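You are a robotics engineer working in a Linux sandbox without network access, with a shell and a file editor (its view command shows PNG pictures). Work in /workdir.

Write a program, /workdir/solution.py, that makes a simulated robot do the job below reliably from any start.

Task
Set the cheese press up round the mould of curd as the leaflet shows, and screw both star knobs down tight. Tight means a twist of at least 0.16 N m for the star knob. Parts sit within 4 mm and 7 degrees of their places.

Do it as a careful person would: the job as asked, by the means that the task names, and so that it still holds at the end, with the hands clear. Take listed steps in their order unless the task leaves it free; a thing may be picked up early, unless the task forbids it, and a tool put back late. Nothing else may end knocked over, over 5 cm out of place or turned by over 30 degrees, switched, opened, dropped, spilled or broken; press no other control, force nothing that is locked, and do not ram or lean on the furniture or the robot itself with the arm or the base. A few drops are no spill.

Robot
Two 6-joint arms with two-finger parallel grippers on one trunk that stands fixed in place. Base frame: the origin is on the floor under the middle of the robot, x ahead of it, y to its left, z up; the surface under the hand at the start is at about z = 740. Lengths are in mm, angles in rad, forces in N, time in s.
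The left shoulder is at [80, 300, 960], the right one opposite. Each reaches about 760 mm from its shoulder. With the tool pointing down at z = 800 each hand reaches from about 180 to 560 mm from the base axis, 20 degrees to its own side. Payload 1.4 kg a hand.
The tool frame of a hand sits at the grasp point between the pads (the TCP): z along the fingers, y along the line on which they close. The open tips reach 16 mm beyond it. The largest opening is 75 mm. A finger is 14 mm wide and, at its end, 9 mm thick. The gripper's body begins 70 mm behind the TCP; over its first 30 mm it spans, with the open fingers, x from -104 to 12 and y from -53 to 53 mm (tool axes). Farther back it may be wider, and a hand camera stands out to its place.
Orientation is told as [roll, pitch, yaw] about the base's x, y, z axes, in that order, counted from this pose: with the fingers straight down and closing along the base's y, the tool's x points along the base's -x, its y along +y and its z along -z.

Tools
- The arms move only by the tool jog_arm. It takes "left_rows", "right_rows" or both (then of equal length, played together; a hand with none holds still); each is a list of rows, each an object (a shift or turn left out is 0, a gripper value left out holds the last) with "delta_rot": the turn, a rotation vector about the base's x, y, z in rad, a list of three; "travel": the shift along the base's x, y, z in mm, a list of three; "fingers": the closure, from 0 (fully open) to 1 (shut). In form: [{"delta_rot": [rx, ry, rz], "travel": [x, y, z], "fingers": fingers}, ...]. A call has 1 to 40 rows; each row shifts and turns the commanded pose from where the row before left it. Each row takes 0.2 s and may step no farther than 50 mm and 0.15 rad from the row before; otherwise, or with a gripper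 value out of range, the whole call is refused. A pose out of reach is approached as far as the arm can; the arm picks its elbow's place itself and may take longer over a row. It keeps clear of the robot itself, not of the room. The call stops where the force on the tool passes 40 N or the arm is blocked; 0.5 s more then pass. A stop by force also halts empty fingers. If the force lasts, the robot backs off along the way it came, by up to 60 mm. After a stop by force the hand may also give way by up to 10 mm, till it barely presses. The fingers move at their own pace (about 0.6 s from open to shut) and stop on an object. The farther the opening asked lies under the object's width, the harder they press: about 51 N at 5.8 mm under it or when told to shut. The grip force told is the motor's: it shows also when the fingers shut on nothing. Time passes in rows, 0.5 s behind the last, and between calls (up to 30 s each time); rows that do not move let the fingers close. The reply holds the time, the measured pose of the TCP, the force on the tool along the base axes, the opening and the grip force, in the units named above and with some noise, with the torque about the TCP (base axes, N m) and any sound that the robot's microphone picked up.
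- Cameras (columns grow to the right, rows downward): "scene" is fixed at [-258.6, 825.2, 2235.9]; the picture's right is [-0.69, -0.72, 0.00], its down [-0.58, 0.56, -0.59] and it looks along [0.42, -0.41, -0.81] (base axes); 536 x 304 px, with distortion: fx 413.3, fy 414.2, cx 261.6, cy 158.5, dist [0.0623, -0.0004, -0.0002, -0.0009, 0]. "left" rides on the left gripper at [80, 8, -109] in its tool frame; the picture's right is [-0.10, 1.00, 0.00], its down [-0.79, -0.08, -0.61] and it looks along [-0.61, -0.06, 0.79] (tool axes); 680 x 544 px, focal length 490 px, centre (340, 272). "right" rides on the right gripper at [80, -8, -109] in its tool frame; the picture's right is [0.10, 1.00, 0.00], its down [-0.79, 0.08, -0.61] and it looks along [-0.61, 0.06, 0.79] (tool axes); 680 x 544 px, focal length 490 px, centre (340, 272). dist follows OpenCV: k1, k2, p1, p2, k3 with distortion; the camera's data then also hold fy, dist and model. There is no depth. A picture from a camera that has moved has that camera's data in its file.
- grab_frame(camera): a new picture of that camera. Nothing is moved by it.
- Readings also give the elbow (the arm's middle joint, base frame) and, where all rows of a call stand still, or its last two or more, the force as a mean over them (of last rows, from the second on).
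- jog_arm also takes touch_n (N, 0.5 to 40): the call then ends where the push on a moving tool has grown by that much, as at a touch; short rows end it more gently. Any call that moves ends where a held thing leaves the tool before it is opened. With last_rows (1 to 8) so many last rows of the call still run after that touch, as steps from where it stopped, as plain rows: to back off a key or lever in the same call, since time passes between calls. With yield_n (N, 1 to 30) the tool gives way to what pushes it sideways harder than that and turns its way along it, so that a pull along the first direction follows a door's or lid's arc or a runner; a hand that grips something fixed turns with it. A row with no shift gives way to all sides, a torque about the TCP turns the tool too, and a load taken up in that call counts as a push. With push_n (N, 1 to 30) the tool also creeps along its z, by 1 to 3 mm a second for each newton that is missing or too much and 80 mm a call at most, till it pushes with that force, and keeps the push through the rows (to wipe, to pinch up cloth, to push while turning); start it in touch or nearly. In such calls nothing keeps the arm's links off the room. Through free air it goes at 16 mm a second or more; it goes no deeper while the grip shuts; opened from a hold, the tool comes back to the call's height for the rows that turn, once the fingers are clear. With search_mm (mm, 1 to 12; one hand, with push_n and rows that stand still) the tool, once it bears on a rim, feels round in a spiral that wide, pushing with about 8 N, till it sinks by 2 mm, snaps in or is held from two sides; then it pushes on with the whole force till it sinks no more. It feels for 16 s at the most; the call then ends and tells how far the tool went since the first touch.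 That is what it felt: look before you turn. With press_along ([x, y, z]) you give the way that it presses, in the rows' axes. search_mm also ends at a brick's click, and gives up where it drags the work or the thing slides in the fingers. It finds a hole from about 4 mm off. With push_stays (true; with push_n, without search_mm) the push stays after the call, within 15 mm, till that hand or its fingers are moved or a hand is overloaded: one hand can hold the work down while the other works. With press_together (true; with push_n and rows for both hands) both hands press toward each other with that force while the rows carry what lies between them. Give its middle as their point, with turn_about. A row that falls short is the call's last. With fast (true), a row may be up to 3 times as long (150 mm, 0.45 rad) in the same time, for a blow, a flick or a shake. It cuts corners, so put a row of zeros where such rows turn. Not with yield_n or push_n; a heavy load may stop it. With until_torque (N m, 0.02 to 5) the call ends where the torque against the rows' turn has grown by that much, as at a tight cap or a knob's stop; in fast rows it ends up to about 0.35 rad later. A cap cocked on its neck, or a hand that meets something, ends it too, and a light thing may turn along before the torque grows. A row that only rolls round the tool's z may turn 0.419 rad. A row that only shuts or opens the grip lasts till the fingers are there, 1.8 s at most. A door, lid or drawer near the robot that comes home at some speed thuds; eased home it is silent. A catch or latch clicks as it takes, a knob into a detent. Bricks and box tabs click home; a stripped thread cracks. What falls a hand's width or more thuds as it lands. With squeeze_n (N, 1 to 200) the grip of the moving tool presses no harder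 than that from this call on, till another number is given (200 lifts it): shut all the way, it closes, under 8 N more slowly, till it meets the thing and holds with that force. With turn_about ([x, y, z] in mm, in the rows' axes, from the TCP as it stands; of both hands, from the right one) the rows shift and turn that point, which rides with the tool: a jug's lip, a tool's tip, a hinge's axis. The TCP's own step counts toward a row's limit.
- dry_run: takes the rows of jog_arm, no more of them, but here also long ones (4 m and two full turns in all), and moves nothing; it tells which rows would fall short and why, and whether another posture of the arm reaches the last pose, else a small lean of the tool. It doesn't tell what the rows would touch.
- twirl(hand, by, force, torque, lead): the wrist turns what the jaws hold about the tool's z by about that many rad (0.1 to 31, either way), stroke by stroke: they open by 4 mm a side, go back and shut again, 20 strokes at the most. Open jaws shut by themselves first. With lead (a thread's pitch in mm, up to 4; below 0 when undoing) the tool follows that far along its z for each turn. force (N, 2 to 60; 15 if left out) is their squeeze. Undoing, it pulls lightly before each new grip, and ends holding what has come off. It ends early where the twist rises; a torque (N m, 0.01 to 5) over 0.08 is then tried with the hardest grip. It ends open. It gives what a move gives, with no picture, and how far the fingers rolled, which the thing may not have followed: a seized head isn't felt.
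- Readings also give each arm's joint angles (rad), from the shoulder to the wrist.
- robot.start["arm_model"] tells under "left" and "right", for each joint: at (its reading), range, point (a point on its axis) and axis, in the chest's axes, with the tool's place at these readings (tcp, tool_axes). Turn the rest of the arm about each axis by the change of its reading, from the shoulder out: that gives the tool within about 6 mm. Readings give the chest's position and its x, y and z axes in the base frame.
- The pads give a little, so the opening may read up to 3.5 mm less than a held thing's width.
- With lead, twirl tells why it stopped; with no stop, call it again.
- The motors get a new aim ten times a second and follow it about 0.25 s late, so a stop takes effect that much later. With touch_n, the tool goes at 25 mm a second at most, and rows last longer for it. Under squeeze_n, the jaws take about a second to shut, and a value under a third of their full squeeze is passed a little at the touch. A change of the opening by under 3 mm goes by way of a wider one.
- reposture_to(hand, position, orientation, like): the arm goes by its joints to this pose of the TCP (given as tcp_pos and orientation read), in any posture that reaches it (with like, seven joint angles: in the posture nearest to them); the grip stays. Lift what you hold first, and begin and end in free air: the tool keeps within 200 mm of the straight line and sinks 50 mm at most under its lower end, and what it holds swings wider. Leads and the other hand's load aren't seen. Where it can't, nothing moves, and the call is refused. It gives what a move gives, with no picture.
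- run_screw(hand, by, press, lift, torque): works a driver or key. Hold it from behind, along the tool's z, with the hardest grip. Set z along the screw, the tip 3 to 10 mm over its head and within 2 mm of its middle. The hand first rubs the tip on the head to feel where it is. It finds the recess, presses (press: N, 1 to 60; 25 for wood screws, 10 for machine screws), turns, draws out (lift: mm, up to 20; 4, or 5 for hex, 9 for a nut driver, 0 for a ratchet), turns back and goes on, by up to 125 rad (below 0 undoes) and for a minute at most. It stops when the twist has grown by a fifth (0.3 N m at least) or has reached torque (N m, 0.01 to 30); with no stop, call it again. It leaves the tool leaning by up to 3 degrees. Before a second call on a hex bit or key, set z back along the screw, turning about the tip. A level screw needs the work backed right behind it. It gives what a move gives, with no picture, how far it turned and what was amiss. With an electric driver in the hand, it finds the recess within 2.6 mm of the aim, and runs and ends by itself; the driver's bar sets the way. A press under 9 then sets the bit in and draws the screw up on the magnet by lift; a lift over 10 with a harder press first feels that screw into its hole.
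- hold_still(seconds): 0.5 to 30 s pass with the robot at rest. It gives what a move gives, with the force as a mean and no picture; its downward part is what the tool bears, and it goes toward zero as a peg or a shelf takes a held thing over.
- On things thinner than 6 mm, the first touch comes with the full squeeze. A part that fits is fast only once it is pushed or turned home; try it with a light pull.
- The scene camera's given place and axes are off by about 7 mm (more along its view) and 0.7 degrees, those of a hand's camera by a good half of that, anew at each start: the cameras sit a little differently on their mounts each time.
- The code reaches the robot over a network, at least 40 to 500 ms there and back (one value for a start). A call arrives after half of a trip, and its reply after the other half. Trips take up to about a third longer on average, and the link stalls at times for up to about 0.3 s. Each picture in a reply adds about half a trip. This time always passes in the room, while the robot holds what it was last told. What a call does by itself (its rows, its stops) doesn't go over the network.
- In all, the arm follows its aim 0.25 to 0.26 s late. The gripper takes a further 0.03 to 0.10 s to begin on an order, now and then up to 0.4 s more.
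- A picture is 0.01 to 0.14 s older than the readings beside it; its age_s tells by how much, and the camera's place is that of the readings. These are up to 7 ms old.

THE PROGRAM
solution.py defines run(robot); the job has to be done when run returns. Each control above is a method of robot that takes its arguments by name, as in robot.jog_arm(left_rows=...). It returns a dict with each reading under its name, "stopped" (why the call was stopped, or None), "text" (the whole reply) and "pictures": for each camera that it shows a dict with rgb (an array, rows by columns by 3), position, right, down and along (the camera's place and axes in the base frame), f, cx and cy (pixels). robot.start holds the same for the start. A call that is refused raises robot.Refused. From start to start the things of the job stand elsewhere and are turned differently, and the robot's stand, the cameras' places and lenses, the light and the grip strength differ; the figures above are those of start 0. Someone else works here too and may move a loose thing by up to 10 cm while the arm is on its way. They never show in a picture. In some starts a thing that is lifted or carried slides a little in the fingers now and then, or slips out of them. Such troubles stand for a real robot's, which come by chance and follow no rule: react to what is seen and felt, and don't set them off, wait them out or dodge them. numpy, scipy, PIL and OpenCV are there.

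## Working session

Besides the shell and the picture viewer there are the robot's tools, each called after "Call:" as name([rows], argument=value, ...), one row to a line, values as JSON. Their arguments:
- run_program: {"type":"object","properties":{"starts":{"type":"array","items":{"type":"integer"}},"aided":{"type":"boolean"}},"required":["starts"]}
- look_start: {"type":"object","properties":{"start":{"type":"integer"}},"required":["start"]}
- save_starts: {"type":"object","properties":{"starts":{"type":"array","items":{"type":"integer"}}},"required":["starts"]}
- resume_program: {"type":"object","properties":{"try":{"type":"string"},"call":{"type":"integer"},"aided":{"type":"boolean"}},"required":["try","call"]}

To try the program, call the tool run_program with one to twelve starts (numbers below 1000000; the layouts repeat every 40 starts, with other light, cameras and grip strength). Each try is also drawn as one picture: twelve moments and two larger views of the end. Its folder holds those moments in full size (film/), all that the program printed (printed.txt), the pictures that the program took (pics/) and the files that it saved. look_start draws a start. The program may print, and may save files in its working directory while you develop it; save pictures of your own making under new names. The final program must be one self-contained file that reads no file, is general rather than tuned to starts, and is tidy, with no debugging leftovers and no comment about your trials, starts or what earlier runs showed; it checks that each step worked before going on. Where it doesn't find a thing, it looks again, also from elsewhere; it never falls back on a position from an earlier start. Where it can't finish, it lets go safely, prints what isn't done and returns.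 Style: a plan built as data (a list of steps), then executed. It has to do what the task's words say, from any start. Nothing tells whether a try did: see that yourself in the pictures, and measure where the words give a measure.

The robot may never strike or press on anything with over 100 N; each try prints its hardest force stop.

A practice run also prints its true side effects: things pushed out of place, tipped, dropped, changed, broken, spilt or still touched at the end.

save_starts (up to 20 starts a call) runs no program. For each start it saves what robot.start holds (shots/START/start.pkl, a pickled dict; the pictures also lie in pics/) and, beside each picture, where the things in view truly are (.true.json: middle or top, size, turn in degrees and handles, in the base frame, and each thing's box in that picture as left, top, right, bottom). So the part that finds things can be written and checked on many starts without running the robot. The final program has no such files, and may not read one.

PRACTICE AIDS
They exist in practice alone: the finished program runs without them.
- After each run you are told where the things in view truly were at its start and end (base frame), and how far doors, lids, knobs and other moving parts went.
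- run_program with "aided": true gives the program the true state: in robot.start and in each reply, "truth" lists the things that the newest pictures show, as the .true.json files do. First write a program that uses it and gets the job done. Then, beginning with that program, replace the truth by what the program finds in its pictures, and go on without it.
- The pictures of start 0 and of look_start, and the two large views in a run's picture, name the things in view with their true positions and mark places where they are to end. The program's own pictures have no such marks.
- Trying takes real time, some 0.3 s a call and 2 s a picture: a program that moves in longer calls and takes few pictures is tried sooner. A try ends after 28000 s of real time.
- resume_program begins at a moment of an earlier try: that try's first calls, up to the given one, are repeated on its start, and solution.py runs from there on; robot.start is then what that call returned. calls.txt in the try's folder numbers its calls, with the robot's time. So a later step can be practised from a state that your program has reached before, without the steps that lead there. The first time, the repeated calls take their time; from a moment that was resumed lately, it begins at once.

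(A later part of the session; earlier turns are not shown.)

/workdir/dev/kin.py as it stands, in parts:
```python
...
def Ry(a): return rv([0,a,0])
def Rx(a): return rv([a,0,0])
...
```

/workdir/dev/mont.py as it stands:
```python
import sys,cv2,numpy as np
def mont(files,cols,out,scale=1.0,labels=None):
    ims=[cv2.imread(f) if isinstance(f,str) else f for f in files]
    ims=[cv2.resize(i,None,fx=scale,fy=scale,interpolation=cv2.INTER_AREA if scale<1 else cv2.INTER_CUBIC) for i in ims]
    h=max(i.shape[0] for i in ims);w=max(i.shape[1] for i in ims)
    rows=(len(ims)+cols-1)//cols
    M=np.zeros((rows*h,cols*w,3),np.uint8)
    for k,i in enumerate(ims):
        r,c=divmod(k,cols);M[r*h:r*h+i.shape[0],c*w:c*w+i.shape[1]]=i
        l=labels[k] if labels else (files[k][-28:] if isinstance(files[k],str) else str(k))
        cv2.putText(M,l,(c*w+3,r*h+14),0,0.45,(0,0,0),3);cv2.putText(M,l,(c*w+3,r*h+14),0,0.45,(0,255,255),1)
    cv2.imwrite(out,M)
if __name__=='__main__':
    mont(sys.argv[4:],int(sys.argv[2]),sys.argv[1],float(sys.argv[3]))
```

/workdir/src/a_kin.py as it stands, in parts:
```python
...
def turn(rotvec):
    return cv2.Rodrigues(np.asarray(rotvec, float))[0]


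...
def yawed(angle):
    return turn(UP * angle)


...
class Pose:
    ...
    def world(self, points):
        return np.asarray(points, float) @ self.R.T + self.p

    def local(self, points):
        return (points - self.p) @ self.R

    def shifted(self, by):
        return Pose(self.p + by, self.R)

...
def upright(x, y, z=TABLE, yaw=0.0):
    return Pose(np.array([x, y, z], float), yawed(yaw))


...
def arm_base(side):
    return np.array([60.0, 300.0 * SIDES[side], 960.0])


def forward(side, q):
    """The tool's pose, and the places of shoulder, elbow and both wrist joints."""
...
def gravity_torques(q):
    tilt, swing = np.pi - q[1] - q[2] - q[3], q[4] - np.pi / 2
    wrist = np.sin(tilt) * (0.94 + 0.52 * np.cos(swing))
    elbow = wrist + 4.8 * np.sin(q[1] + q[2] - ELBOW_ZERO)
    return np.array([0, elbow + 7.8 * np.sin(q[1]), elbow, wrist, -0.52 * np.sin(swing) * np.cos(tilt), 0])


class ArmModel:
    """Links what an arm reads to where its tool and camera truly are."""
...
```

```bash
cd /workdir; cat > dev/u9.py <<'E'
from fin import *
OUT=pickle.load(open('dev/obs.pkl','rb'))
G={'off':np.array([.01,.01,.02,.06,.06,.06]),'cam':np.array([5,5,5,.007,.007,.007]),'base':np.array([2,2,2.]),'sag':np.array([2e-3,3e-3,1e-2,2e-2]),'tilt':np.array([.01,.01]),'f':np.array([.01]),'gain':np.full(6,.01),'len':np.full(5,3.),'twist':np.full(2,.01)}
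def solve(st,use,truth=True,show=False):
    O,pp,yaw,E=OUT[st];O=[o for o in O if truth or o[4] in('press','finger')]
    sig=np.concatenate([G[k] for k in use]);n=len(sig);cut=np.cumsum([len(G[k]) for k in use])[:-1];M={s:ArmModel(s) for s in SIDES}
    def res(u):
        global UPPER_ARM,FOREARM,WRIST,TOOL_SIDE,TOOL_LENGTH
        X={s:{**{k:0*v for k,v in G.items()},**dict(zip(use,np.split(u[3+i*n:3+(i+1)*n]*sig,cut)))} for i,s in enumerate(SIDES)};R=[];pr=upright(pp[0]+u[0]*10,pp[1]+u[1]*10,yaw=yaw+u[2]*.1);cache={}
        for sd,q,P,uv,kind in O:
            x=X[sd];key=(sd,q.tobytes())
            if key not in cache:
                UPPER_ARM,FOREARM,WRIST,TOOL_SIDE,TOOL_LENGTH=np.array([264,252.24,74,44,166.3])+x['len']
                T=forward(sd,q+x['off']+(SAG+np.r_[0,x['sag'],0])*gravity_torques(q)+x['gain']*(q-[0,.5,1.6,1,1.57,0]))[0]
                B=turn(np.r_[x['tilt'],0]);b=arm_base(sd);T=Pose(b+B@(T.p-b)+x['base'],B@T.R);g=M[sd].given_mount
                cache[key]=T,T@Pose(g.p+x['cam'][:3],turn(x['cam'][3:])@g.R)
            T,C=cache[key]
            a=C.local(pr.world(P) if kind=='press' else T.world(P) if kind=='finger' else P)
            R.append((489.8*(1+x['f'])*a[:,:2]/a[:,2:]+[339.5,271.5]-uv)*(1 if kind in('press','finger') else .4))
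        res.X=X;res.R=np.array(R);res.pr=pr
        return np.r_[res.R.ravel()/3,u[3:]]
    o=least_squares(res,np.zeros(3+2*n),loss='soft_l1',f_scale=1,max_nfev=15);res(o.x)
    rms=np.sqrt((res.R**2).sum(2).mean(1));k=np.array([o[4] for o in O]);pt=~np.isin(k,('press','finger'))
    print(st,'+'.join(use),'press %.2f finger %.2f parts %.2f'%(np.mean(rms[k=='press']),np.mean(rms[k=='finger']),np.median(rms[pt])/.4 if truth else 0),res.pr.p[:2])
    if show:
        for s in SIDES: print('    ',*[f"{k} {res.X[s][k]*{'off':1/DEG,'cam':np.r_[1,1,1,[1/DEG]*3],'sag':1e3,'tilt':1/DEG,'f':100,'gain':100}.get(k,1)}" for k in use])
if __name__=='__main__':
  for st in (1,3,17,23):
    solve(st,['off','cam','base'],show=True)
    for ex in ('sag','tilt','f','gain','len'): solve(st,['off','cam','base',ex],show=st<10)
E
time python dev/u9.py
```

```text
1 off+cam+base press 1.15 finger 0.45 parts 1.45 [553.72  -5.09]
     off [-0.4  -0.38 -0.54 -0.95 -0.6   4.3 ] cam [ 3.2   0.33 -2.86 -0.24 -0.14 -0.08] base [-6.11  1.63 -0.52]
     off [ 0.51 -0.19 -0.08  1.15  1.24 -4.34] cam [ 3.49  2.41  7.24 -0.16  0.32 -0.02] base [6.8  2.43 0.96]
1 off+cam+base+sag press 1.14 finger 0.40 parts 1.54 [553.73  -5.1 ]
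     off [-0.29 -0.84 -0.48 -0.81 -0.55  4.39] cam [ 3.24  0.28 -2.65 -0.26 -0.19 -0.1 ] base [-4.18  1.11 -0.36] sag [ 0.4   0.71  0.17 14.8 ]
     off [ 0.58 -0.25 -0.02  1.21  1.24 -4.27] cam [ 3.62  2.41  7.24 -0.15  0.28 -0.03] base [7.8  2.3  1.18] sag [-0.08  0.38 -3.25  4.01]
1 off+cam+base+tilt press 1.13 finger 0.47 parts 1.47 [553.74  -5.07]
     off [-0.31 -0.68 -0.57 -0.86 -0.61  4.52] cam [ 3.38  0.59 -2.76 -0.15 -0.21 -0.05] base [-5.52  1.8   0.14] tilt [0.38 0.2 ]
     off [ 0.54 -0.14 -0.07  1.13  1.23 -4.29] cam [ 3.45  2.33  7.22 -0.19  0.33 -0.03] base [6.73 2.29 0.78] tilt [-0.04 -0.1 ]
1 off+cam+base+f press 1.16 finger 0.40 parts 1.49 [553.72  -5.16]
     off [-0.4  -0.34 -0.62 -0.86 -0.6   4.31] cam [ 2.71  0.33 -1.92 -0.23 -0.22 -0.06] base [-5.63  1.39 -1.06] f [-0.51]
     off [ 0.49 -0.19 -0.09  1.17  1.24 -4.34] cam [ 3.35  2.4   7.48 -0.16  0.29 -0.02] base [6.79 2.6  0.83] f [-0.14]
1 off+cam+base+gain press 1.12 finger 0.47 parts 1.47 [553.68  -5.12]
     off [-0.37 -0.64 -0.25 -0.67 -0.56  4.35] cam [ 3.39  0.32 -2.66 -0.25 -0.22 -0.08] base [-3.11  0.82 -0.01] gain [ 0.27  0.43  0.01 -0.14 -0.76  0.41]
     off [ 0.88  0.02 -0.69  1.52  1.27 -4.2 ] cam [ 3.54  2.38  7.24 -0.16  0.31 -0.03] base [ 6.49  1.11 -0.01] gain [-0.72 -0.26 -0.08 -0.26 -0.53 -0.35]
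1 off+cam+base+len press 1.15 finger 0.45 parts 1.45 [553.72  -5.09]
     off [-0.4  -0.38 -0.54 -0.95 -0.6   4.3 ] cam [ 3.2   0.33 -2.86 -0.24 -0.14 -0.08] base [-6.11  1.63 -0.52] len [-0. -0. -0. -0.  0.]
     off [ 0.51 -0.19 -0.08  1.15  1.24 -4.34] cam [ 3.49  2.41  7.24 -0.16  0.32 -0.02] base [6.8  2.43 0.96] len [0. 0. 0. 0. 0.]
3 off+cam+base press 1.02 finger 0.61 parts 1.12 [453.68  95.18]
     off [-0.24 -0.33  0.47  4.    0.41  1.46] cam [ 5.59 -3.15 -7.85 -0.51  0.01 -0.03] base [19.46 -1.06 -1.99]
     off [-0.21 -0.   -0.79  2.72 -0.06  1.43] cam [ 3.04 -2.67 -2.65 -0.29 -0.27 -0.1 ] base [ 8.41 -1.   -2.96]
3 off+cam+base+sag press 0.99 finger 0.74 parts 1.05 [453.72  95.17]
     off [-0.31  0.03  0.05  4.1   0.4   1.4 ] cam [ 5.38 -3.14 -7.52 -0.5  -0.   -0.03] base [18.41 -0.81 -1.85] sag [-0.5   0.44 -0.23  1.38]
     off [-0.19  0.48 -0.13  2.71 -0.06  1.47] cam [ 3.06 -2.66 -2.52 -0.28 -0.31 -0.1 ] base [ 7.89 -1.75 -2.43] sag [-0.63 -2.87  0.58 -0.17]
3 off+cam+base+tilt press 0.91 finger 0.41 parts 1.07 [453.66  95.14]
     off [-0.11 -0.25  0.39  4.05  0.34  1.75] cam [ 5.69 -2.64 -7.99 -0.32  0.03 -0.02] base [19.44 -0.85 -2.53] tilt [ 0.4  -0.31]
     off [-0.14 -0.42 -0.83  2.86 -0.09  1.59] cam [ 3.27 -2.86 -2.56 -0.35 -0.35 -0.12] base [ 9.09 -0.93 -2.71] tilt [-0.45  0.16]
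3 off+cam+base+f press 1.02 finger 0.59 parts 1.13 [453.68  95.18]
     off [-0.24 -0.33  0.46  4.01  0.41  1.46] cam [ 5.51 -3.16 -7.72 -0.51  0.   -0.03] base [19.48 -1.09 -2.06] f [-0.07]
     off [-0.21 -0.01 -0.75  2.68 -0.05  1.43] cam [ 3.17 -2.66 -2.9  -0.28 -0.25 -0.09] base [ 8.3  -1.1  -2.77] f [0.14]
3 off+cam+base+gain press 0.98 finger 0.74 parts 1.07 [453.74  95.17]
     off [-0.24 -0.11 -0.08  4.3   0.4   1.41] cam [ 5.49 -3.18 -7.51 -0.51 -0.03 -0.04] base [18.34 -0.68 -2.32] gain [-0.17 -0.51 -0.14 -0.27 -0.26  0.08]
     off [-0.37  0.17 -1.04  2.98 -0.06  1.45] cam [ 2.98 -2.69 -2.45 -0.29 -0.3  -0.11] base [ 8.45 -0.95 -2.94] gain [ 0.32  0.45  0.48  0.36 -0.02  0.22]
3 off+cam+base+len press 1.02 finger 0.61 parts 1.12 [453.68  95.18]
     off [-0.24 -0.33  0.47  4.    0.41  1.46] cam [ 5.59 -3.15 -7.85 -0.51  0.01 -0.03] base [19.46 -1.06 -1.99] len [ 0.  0. -0. -0.  0.]
     off [-0.21 -0.   -0.79  2.72 -0.06  1.43] cam [ 3.04 -2.67 -2.65 -0.29 -0.27 -0.1 ] base [ 8.41 -1.   -2.96] len [0. 0. 0. 0. 0.]
17 off+cam+base press 1.65 finger 1.01 parts 1.77 [453.19  45.14]
     off [ 0.88 -0.34 -0.5   3.64  1.52 -0.82] cam [-5.76 -2.58 -0.75 -0.63  0.19 -0.31] base [15.55 -1.65 -2.99]
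     off [-0.13 -0.69  0.5   1.75 -0.87 -4.26] cam [-1.   -2.97  1.37  0.01  0.14 -0.08] base [13.09  0.86 -1.45]
17 off+cam+base+sag press 1.61 finger 0.64 parts 1.70 [453.07  45.02]
17 off+cam+base+tilt press 1.51 finger 0.94 parts 1.66 [452.73  44.96]
17 off+cam+base+f press 1.65 finger 0.78 parts 1.74 [453.28  45.07]
17 off+cam+base+gain press 1.53 finger 0.69 parts 1.93 [453.02  44.76]
17 off+cam+base+len press 1.65 finger 1.01 parts 1.77 [453.19  45.14]
23 off+cam+base press 1.18 finger 0.39 parts 1.85 [404.41  44.97]
     off [ 0.57 -0.46 -1.21 -5.26 -0.17 -0.68] cam [-7.2   1.59 -1.21 -0.08  0.12 -0.12] base [-22.33   1.66  -1.81]
     off [ 0.12 -0.18 -0.14  0.64 -1.63  3.43] cam [-0.54  0.39 -2.49  0.15 -0.26  0.15] base [ 6.42 -6.49 -0.06]
23 off+cam+base+sag press 1.07 finger 0.39 parts 1.66 [404.32  44.74]
23 off+cam+base+tilt press 0.80 finger 0.37 parts 1.08 [403.55  45.49]
23 off+cam+base+f press 1.15 finger 0.42 parts 1.95 [403.84  45.24]
23 off+cam+base+gain press 1.00 finger 0.39 parts 1.31 [404.42  44.73]
23 off+cam+base+len press 1.18 finger 0.39 parts 1.85 [404.41  44.97]
real	2m21.995s
user	2m50.411s
sys	0m0.561s
```

```bash
cd /workdir; cat > dev/u10.py <<'E'
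from fin import *
OUT=pickle.load(open('dev/obs.pkl','rb'))
G={'off':np.array([.01,.01,.02,.06,.06,.06]),'cam':np.array([5,5,5,.007,.007,.007]),'base':np.array([5,5,5.]),'sag':np.array([2e-3,3e-3,1e-2,2e-2]),'tilt':np.array([.01,.01]),'f':np.array([.01]),'gain':np.full(6,.01),'len':np.full(5,3.),'twist':np.full(4,.01),'ecc':np.full(12,.005)}
def fk(sd,q,ln,tw):
    s=SIDES[sd];Ry=lambda a:turn([0,a,0]);Rx=lambda a:turn([a,0,0])
    R=yawed(-s*q[0]);p=arm_base(sd)+R@[20,0,0];R=R@Rx(tw[0])@Ry(q[1]);p=p+R@[0,0,UPPER_ARM+ln[0]];R=R@yawed(tw[1])@Ry(q[2]-ELBOW_ZERO)
    p=p+R@[0,0,FOREARM+ln[1]];R=R@yawed(tw[2])@Rx(tw[3])@Ry(q[3]+ELBOW_ZERO);p=p+R@[0,0,WRIST+ln[2]];R=R@Rx(-s*(q[4]-np.pi/2))@yawed(-s*q[5])
    return Pose(p+R@[TOOL_SIDE+ln[3],0,TOOL_LENGTH+ln[4]],R)
q=np.array([.2,.4,1.5,1,1.3,.4]);a,b=fk('left',q,np.zeros(5),np.zeros(4)),forward('left',q)[0];assert np.allclose(a.p,b.p) and np.allclose(a.R,b.R),(a,b)
Q0=np.array([0,.473,1.623,1.049,1.57,0])
def solve(st,use,truth=True,show=False):
    O,pp,yaw,E=OUT[st];O=[o for o in O if truth or o[4] in('press','finger')]
    sig=np.concatenate([G[k] for k in use]);n=len(sig);cut=np.cumsum([len(G[k]) for k in use])[:-1];M={s:ArmModel(s) for s in SIDES}
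    def tl(sd,q,x):
        T=fk(sd,q+x['off']+(SAG+np.r_[0,x['sag'],0])*gravity_torques(q)+x['gain']*(q-Q0)+x['ecc'][:6]*np.sin(2*(q-Q0))+x['ecc'][6:]*(np.cos(2*(q-Q0))-1),x['len'],x['twist'])
        B=turn(np.r_[x['tilt'],0]);b=arm_base(sd);return Pose(b+B@(T.p-b),B@T.R)
    def res(u):
        X={s:{**{k:0*v for k,v in G.items()},**dict(zip(use,np.split(u[3+i*n:3+(i+1)*n]*sig,cut)))} for i,s in enumerate(SIDES)};R=[];pr=upright(pp[0]+u[0]*10,pp[1]+u[1]*10,yaw=yaw+u[2]*.1);cache={}
        sh={s:X[s]['base']+forward(s,Q0)[0].p-tl(s,Q0,X[s]).p for s in SIDES}
        for sd,q,P,uv,kind in O:
            x=X[sd];key=(sd,q.tobytes())
            if key not in cache:
                T=tl(sd,q,x).shifted(sh[sd]);g=M[sd].given_mount
                cache[key]=T,T@Pose(g.p+x['cam'][:3],turn(x['cam'][3:])@g.R)
            T,C=cache[key]
            a=C.local(pr.world(P) if kind=='press' else T.world(P) if kind=='finger' else P)
            R.append((489.8*(1+x['f'])*a[:,:2]/a[:,2:]+[339.5,271.5]-uv)*(1 if kind in('press','finger') else .4))
        res.X=X;res.R=np.array(R);res.pr=pr
        return np.r_[res.R.ravel()/3,u[3:]]
    o=least_squares(res,np.zeros(3+2*n),loss='soft_l1',f_scale=1,max_nfev=10);res(o.x)
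    rms=np.sqrt((res.R**2).sum(2).mean(1));k=np.array([o[4] for o in O]);pt=~np.isin(k,('press','finger'))
    print(st,'+'.join(use),'press %.2f finger %.2f parts %.2f'%(np.mean(rms[k=='press']),np.mean(rms[k=='finger']),np.median(rms[pt])/.4 if truth else 0),res.pr.p[:2])
    if show:
        for s in SIDES: print('    ',*[f"{k} {res.X[s][k]*{'off':1/DEG,'twist':1/DEG,'ecc':1/DEG,'cam':np.r_[1,1,1,[1/DEG]*3],'sag':1e3,'tilt':1/DEG,'f':100,'gain':100}.get(k,1)}" for k in (use if len(use)==3 else use[2:])])
if __name__=='__main__':
  for st in map(int,sys.argv[1:]):
    solve(st,['off','cam','base'],show=True);solve(st,['off','cam','base'],False,show=True)
    for ex in ('len','twist','ecc'): solve(st,['off','cam','base',ex],show=True)
E
export OMP_NUM_THREADS=1 OPENBLAS_NUM_THREADS=1; python dev/u10.py 1 17 > dev/o1.txt & python dev/u10.py 3 23 >dev/o2.txt; wait; cat dev/o1.txt dev/o2.txt
```

```text
1 off+cam+base press 1.15 finger 0.44 parts 1.46 [553.73  -5.08]
     off [-0.39 -0.39 -0.54 -0.96 -0.6   4.31] cam [ 3.17  0.33 -2.82 -0.24 -0.14 -0.07] base [-1.2  -0.9  -0.28]
     off [ 0.51 -0.18 -0.07  1.15  1.24 -4.35] cam [ 3.51  2.4   7.21 -0.16  0.32 -0.02] base [ 0.21 -1.42  0.48]
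1 off+cam+base press 1.11 finger 0.42 parts 0.00 [554.17  -4.72]
     off [-0.01 -0.47 -0.46 -1.03 -0.59  4.4 ] cam [ 3.27  0.4  -2.75 -0.22 -0.18 -0.07] base [ 1.1   0.33 -1.07]
     off [ 0.14 -0.1  -0.09  1.1   1.24 -4.51] cam [ 3.65  2.54  7.27 -0.11  0.27  0.02] base [-1.1  -0.27  0.01]
1 off+cam+base+len press 1.11 finger 0.36 parts 1.48 [553.74  -5.07]
     base [-1.57 -1.1   0.26] len [-1.28  0.51  1.09  0.19 -1.37]
     base [-0.32  0.03  1.  ] len [-2.25 -0.79  1.82  0.31 -2.09]
1 off+cam+base+twist press 1.06 finger 0.56 parts 1.43 [553.84  -5.06]
     base [-1.76 -0.74  0.23] twist [ 0.13 -0.1   0.04  0.21]
     base [ 0.11 -1.68  0.32] twist [-0.12 -0.01 -0.26  0.06]
1 off+cam+base+ecc press 1.00 finger 0.49 parts 1.29 [553.74  -5.11]
     base [ 0.26 -1.18  0.08] ecc [ 0.1   0.03  0.   -0.16 -0.29  0.06  0.09 -0.03  0.21 -0.1  -0.   -0.08]
     base [0.84 0.65 1.37] ecc [-0.03  0.16 -0.04 -0.08 -0.37 -0.11  0.08 -0.17 -0.07  0.09 -0.18 -0.07]
17 off+cam+base press 1.66 finger 0.99 parts 1.89 [453.08  45.2 ]
     off [ 0.85 -0.48 -0.63  3.86  1.51 -0.84] cam [-5.73 -2.57 -0.8  -0.63  0.2  -0.31] base [ 0.98 -1.72  0.82]
     off [-0.11 -0.76  0.47  1.82 -0.88 -4.27] cam [-1.02 -2.99  1.38  0.01  0.15 -0.08] base [ 1.58 -0.5  -0.88]
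17 off+cam+base press 1.55 finger 0.64 parts 0.00 [453.04  46.29]
     off [ 0.2  -0.09  0.07  2.95  1.35 -1.22] cam [-5.47 -1.64 -0.58 -0.42  0.08 -0.06] base [-2.43  0.97  0.96]
     off [ 0.1  -0.15  0.28  1.35 -0.59 -4.11] cam [-1.31 -2.45  1.86  0.26  0.09  0.02] base [-0.37 -0.28 -1.34]
17 off+cam+base+len press 1.42 finger 0.47 parts 1.61 [452.98  44.82]
     base [ 1.71 -0.57  0.02] len [-0.5   0.47 -3.31 -2.28 -0.76]
     base [ 0.64 -0.33  0.47] len [-3.9  -1.54 -1.98  0.34 -5.11]
17 off+cam+base+twist press 1.63 finger 1.24 parts 1.97 [453.15  45.39]
     base [ 0.85 -1.44  0.66] twist [-0.13 -0.3  -0.28  0.02]
     base [ 1.79 -0.04 -0.99] twist [-0.07 -0.02  0.03  0.08]
17 off+cam+base+ecc press 1.53 finger 0.75 parts 1.69 [453.18  44.98]
     base [ 0.67 -1.62  1.21] ecc [-0.1  -0.13 -0.07 -0.23  0.02  0.24 -0.1   0.14 -0.15  0.09  0.02  0.11]
     base [ 1.33 -0.48  0.39] ecc [ 0.01 -0.09 -0.15 -0.21 -0.34  0.08  0.02  0.06 -0.15  0.05 -0.23  0.08]
3 off+cam+base press 1.01 finger 0.58 parts 1.11 [453.68  95.17]
     off [-0.26 -0.37  0.41  4.09  0.4   1.45] cam [ 5.66 -3.15 -7.93 -0.51  0.01 -0.03] base [-1.68  0.28 -0.79]
     off [-0.1  -0.06 -0.89  2.86 -0.07  1.52] cam [ 3.1  -2.67 -2.7  -0.28 -0.29 -0.11] base [-0.35 -0.83 -1.01]
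3 off+cam+base press 1.01 finger 1.75 parts 0.00 [452.88  95.96]
     off [-0.12 -0.37  0.4   4.15  0.41  1.56] cam [ 6.76 -3.82 -8.69 -0.58 -0.13 -0.01] base [-1.55  1.03 -1.48]
     off [-0.04 -0.12 -0.76  2.72 -0.02  1.46] cam [ 3.06 -2.57 -2.82 -0.24 -0.25 -0.03] base [-1.44 -0.01 -1.19]
3 off+cam+base+len press 0.97 finger 0.51 parts 1.04 [453.7   95.17]
     base [-0.54  0.57 -0.94] len [ 0.41 -0.   -0.04 -0.78 -1.08]
     base [ 0.55 -2.92 -1.6 ] len [-0.16  2.2   0.05 -0.92  0.73]
3 off+cam+base+twist press 0.99 finger 0.54 parts 1.14 [453.66  95.18]
     base [-1.59 -0.03 -0.89] twist [-0.05  0.19  0.   -0.06]
     base [ 0.35 -0.59 -0.98] twist [-0.15  0.09  0.2  -0.07]
3 off+cam+base+ecc press 0.94 finger 0.64 parts 1.00 [453.71  95.18]
     base [-1.06  0.22 -0.12] ecc [-0.   -0.08 -0.06 -0.23 -0.11  0.02  0.04 -0.03  0.03  0.09  0.09  0.03]
     base [-0.69  1.   -0.36] ecc [-0.33  0.    0.02  0.15  0.01  0.06 -0.05 -0.02  0.01 -0.17 -0.06  0.02]
23 off+cam+base press 1.18 finger 0.41 parts 1.81 [404.12  45.03]
     off [ 0.39 -0.33 -1.   -5.62 -0.18 -0.74] cam [-7.2   1.6  -1.14 -0.07  0.1  -0.12] base [ 2.66 -1.07 -0.82]
     off [ 0.26 -0.16  0.05  0.44 -1.63  3.51] cam [-0.55  0.41 -2.47  0.16 -0.26  0.15] base [ 2.37  1.66 -0.81]
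23 off+cam+base press 0.93 finger 0.37 parts 0.00 [404.11  45.54]
     off [-0.04 -0.2  -0.46 -6.31 -0.14 -0.68] cam [-7.23  1.54 -1.15 -0.09  0.12 -0.14] base [-0.57 -0.19 -0.73]
     off [-0.11 -0.08 -0.14  0.41 -1.6   2.63] cam [-0.79  0.41 -2.17  0.15 -0.27  0.19] base [ 0.41  0.28 -1.38]
23 off+cam+base+len press 1.06 finger 0.37 parts 1.39 [403.93  44.55]
     base [ 2.71 -1.41 -1.2 ] len [-1.77 -0.31 -0.7  -1.33 -0.34]
     base [ 1.43  1.76 -0.48] len [-2.93 -1.48 -1.34 -0.42 -2.76]
23 off+cam+base+twist press 1.08 finger 0.42 parts 1.53 [403.69  45.58]
     base [ 2.49 -0.3  -0.61] twist [ 0.27 -0.1   0.01 -0.09]
     base [ 2.44  2.27 -0.86] twist [-0.56  0.33  0.12 -0.03]
23 off+cam+base+ecc press 0.98 finger 0.36 parts 1.29 [404.17  44.58]
     base [ 2.52 -1.96 -1.06] ecc [ 0.09 -0.05 -0.07 -0.11 -0.07  0.17  0.18  0.09  0.03 -0.01 -0.1   0.11]
     base [ 1.74  1.79 -0.26] ecc [-0.07 -0.17 -0.21 -0.17 -0.17  0.06  0.08  0.05 -0.1   0.06 -0.03 -0.01]
```

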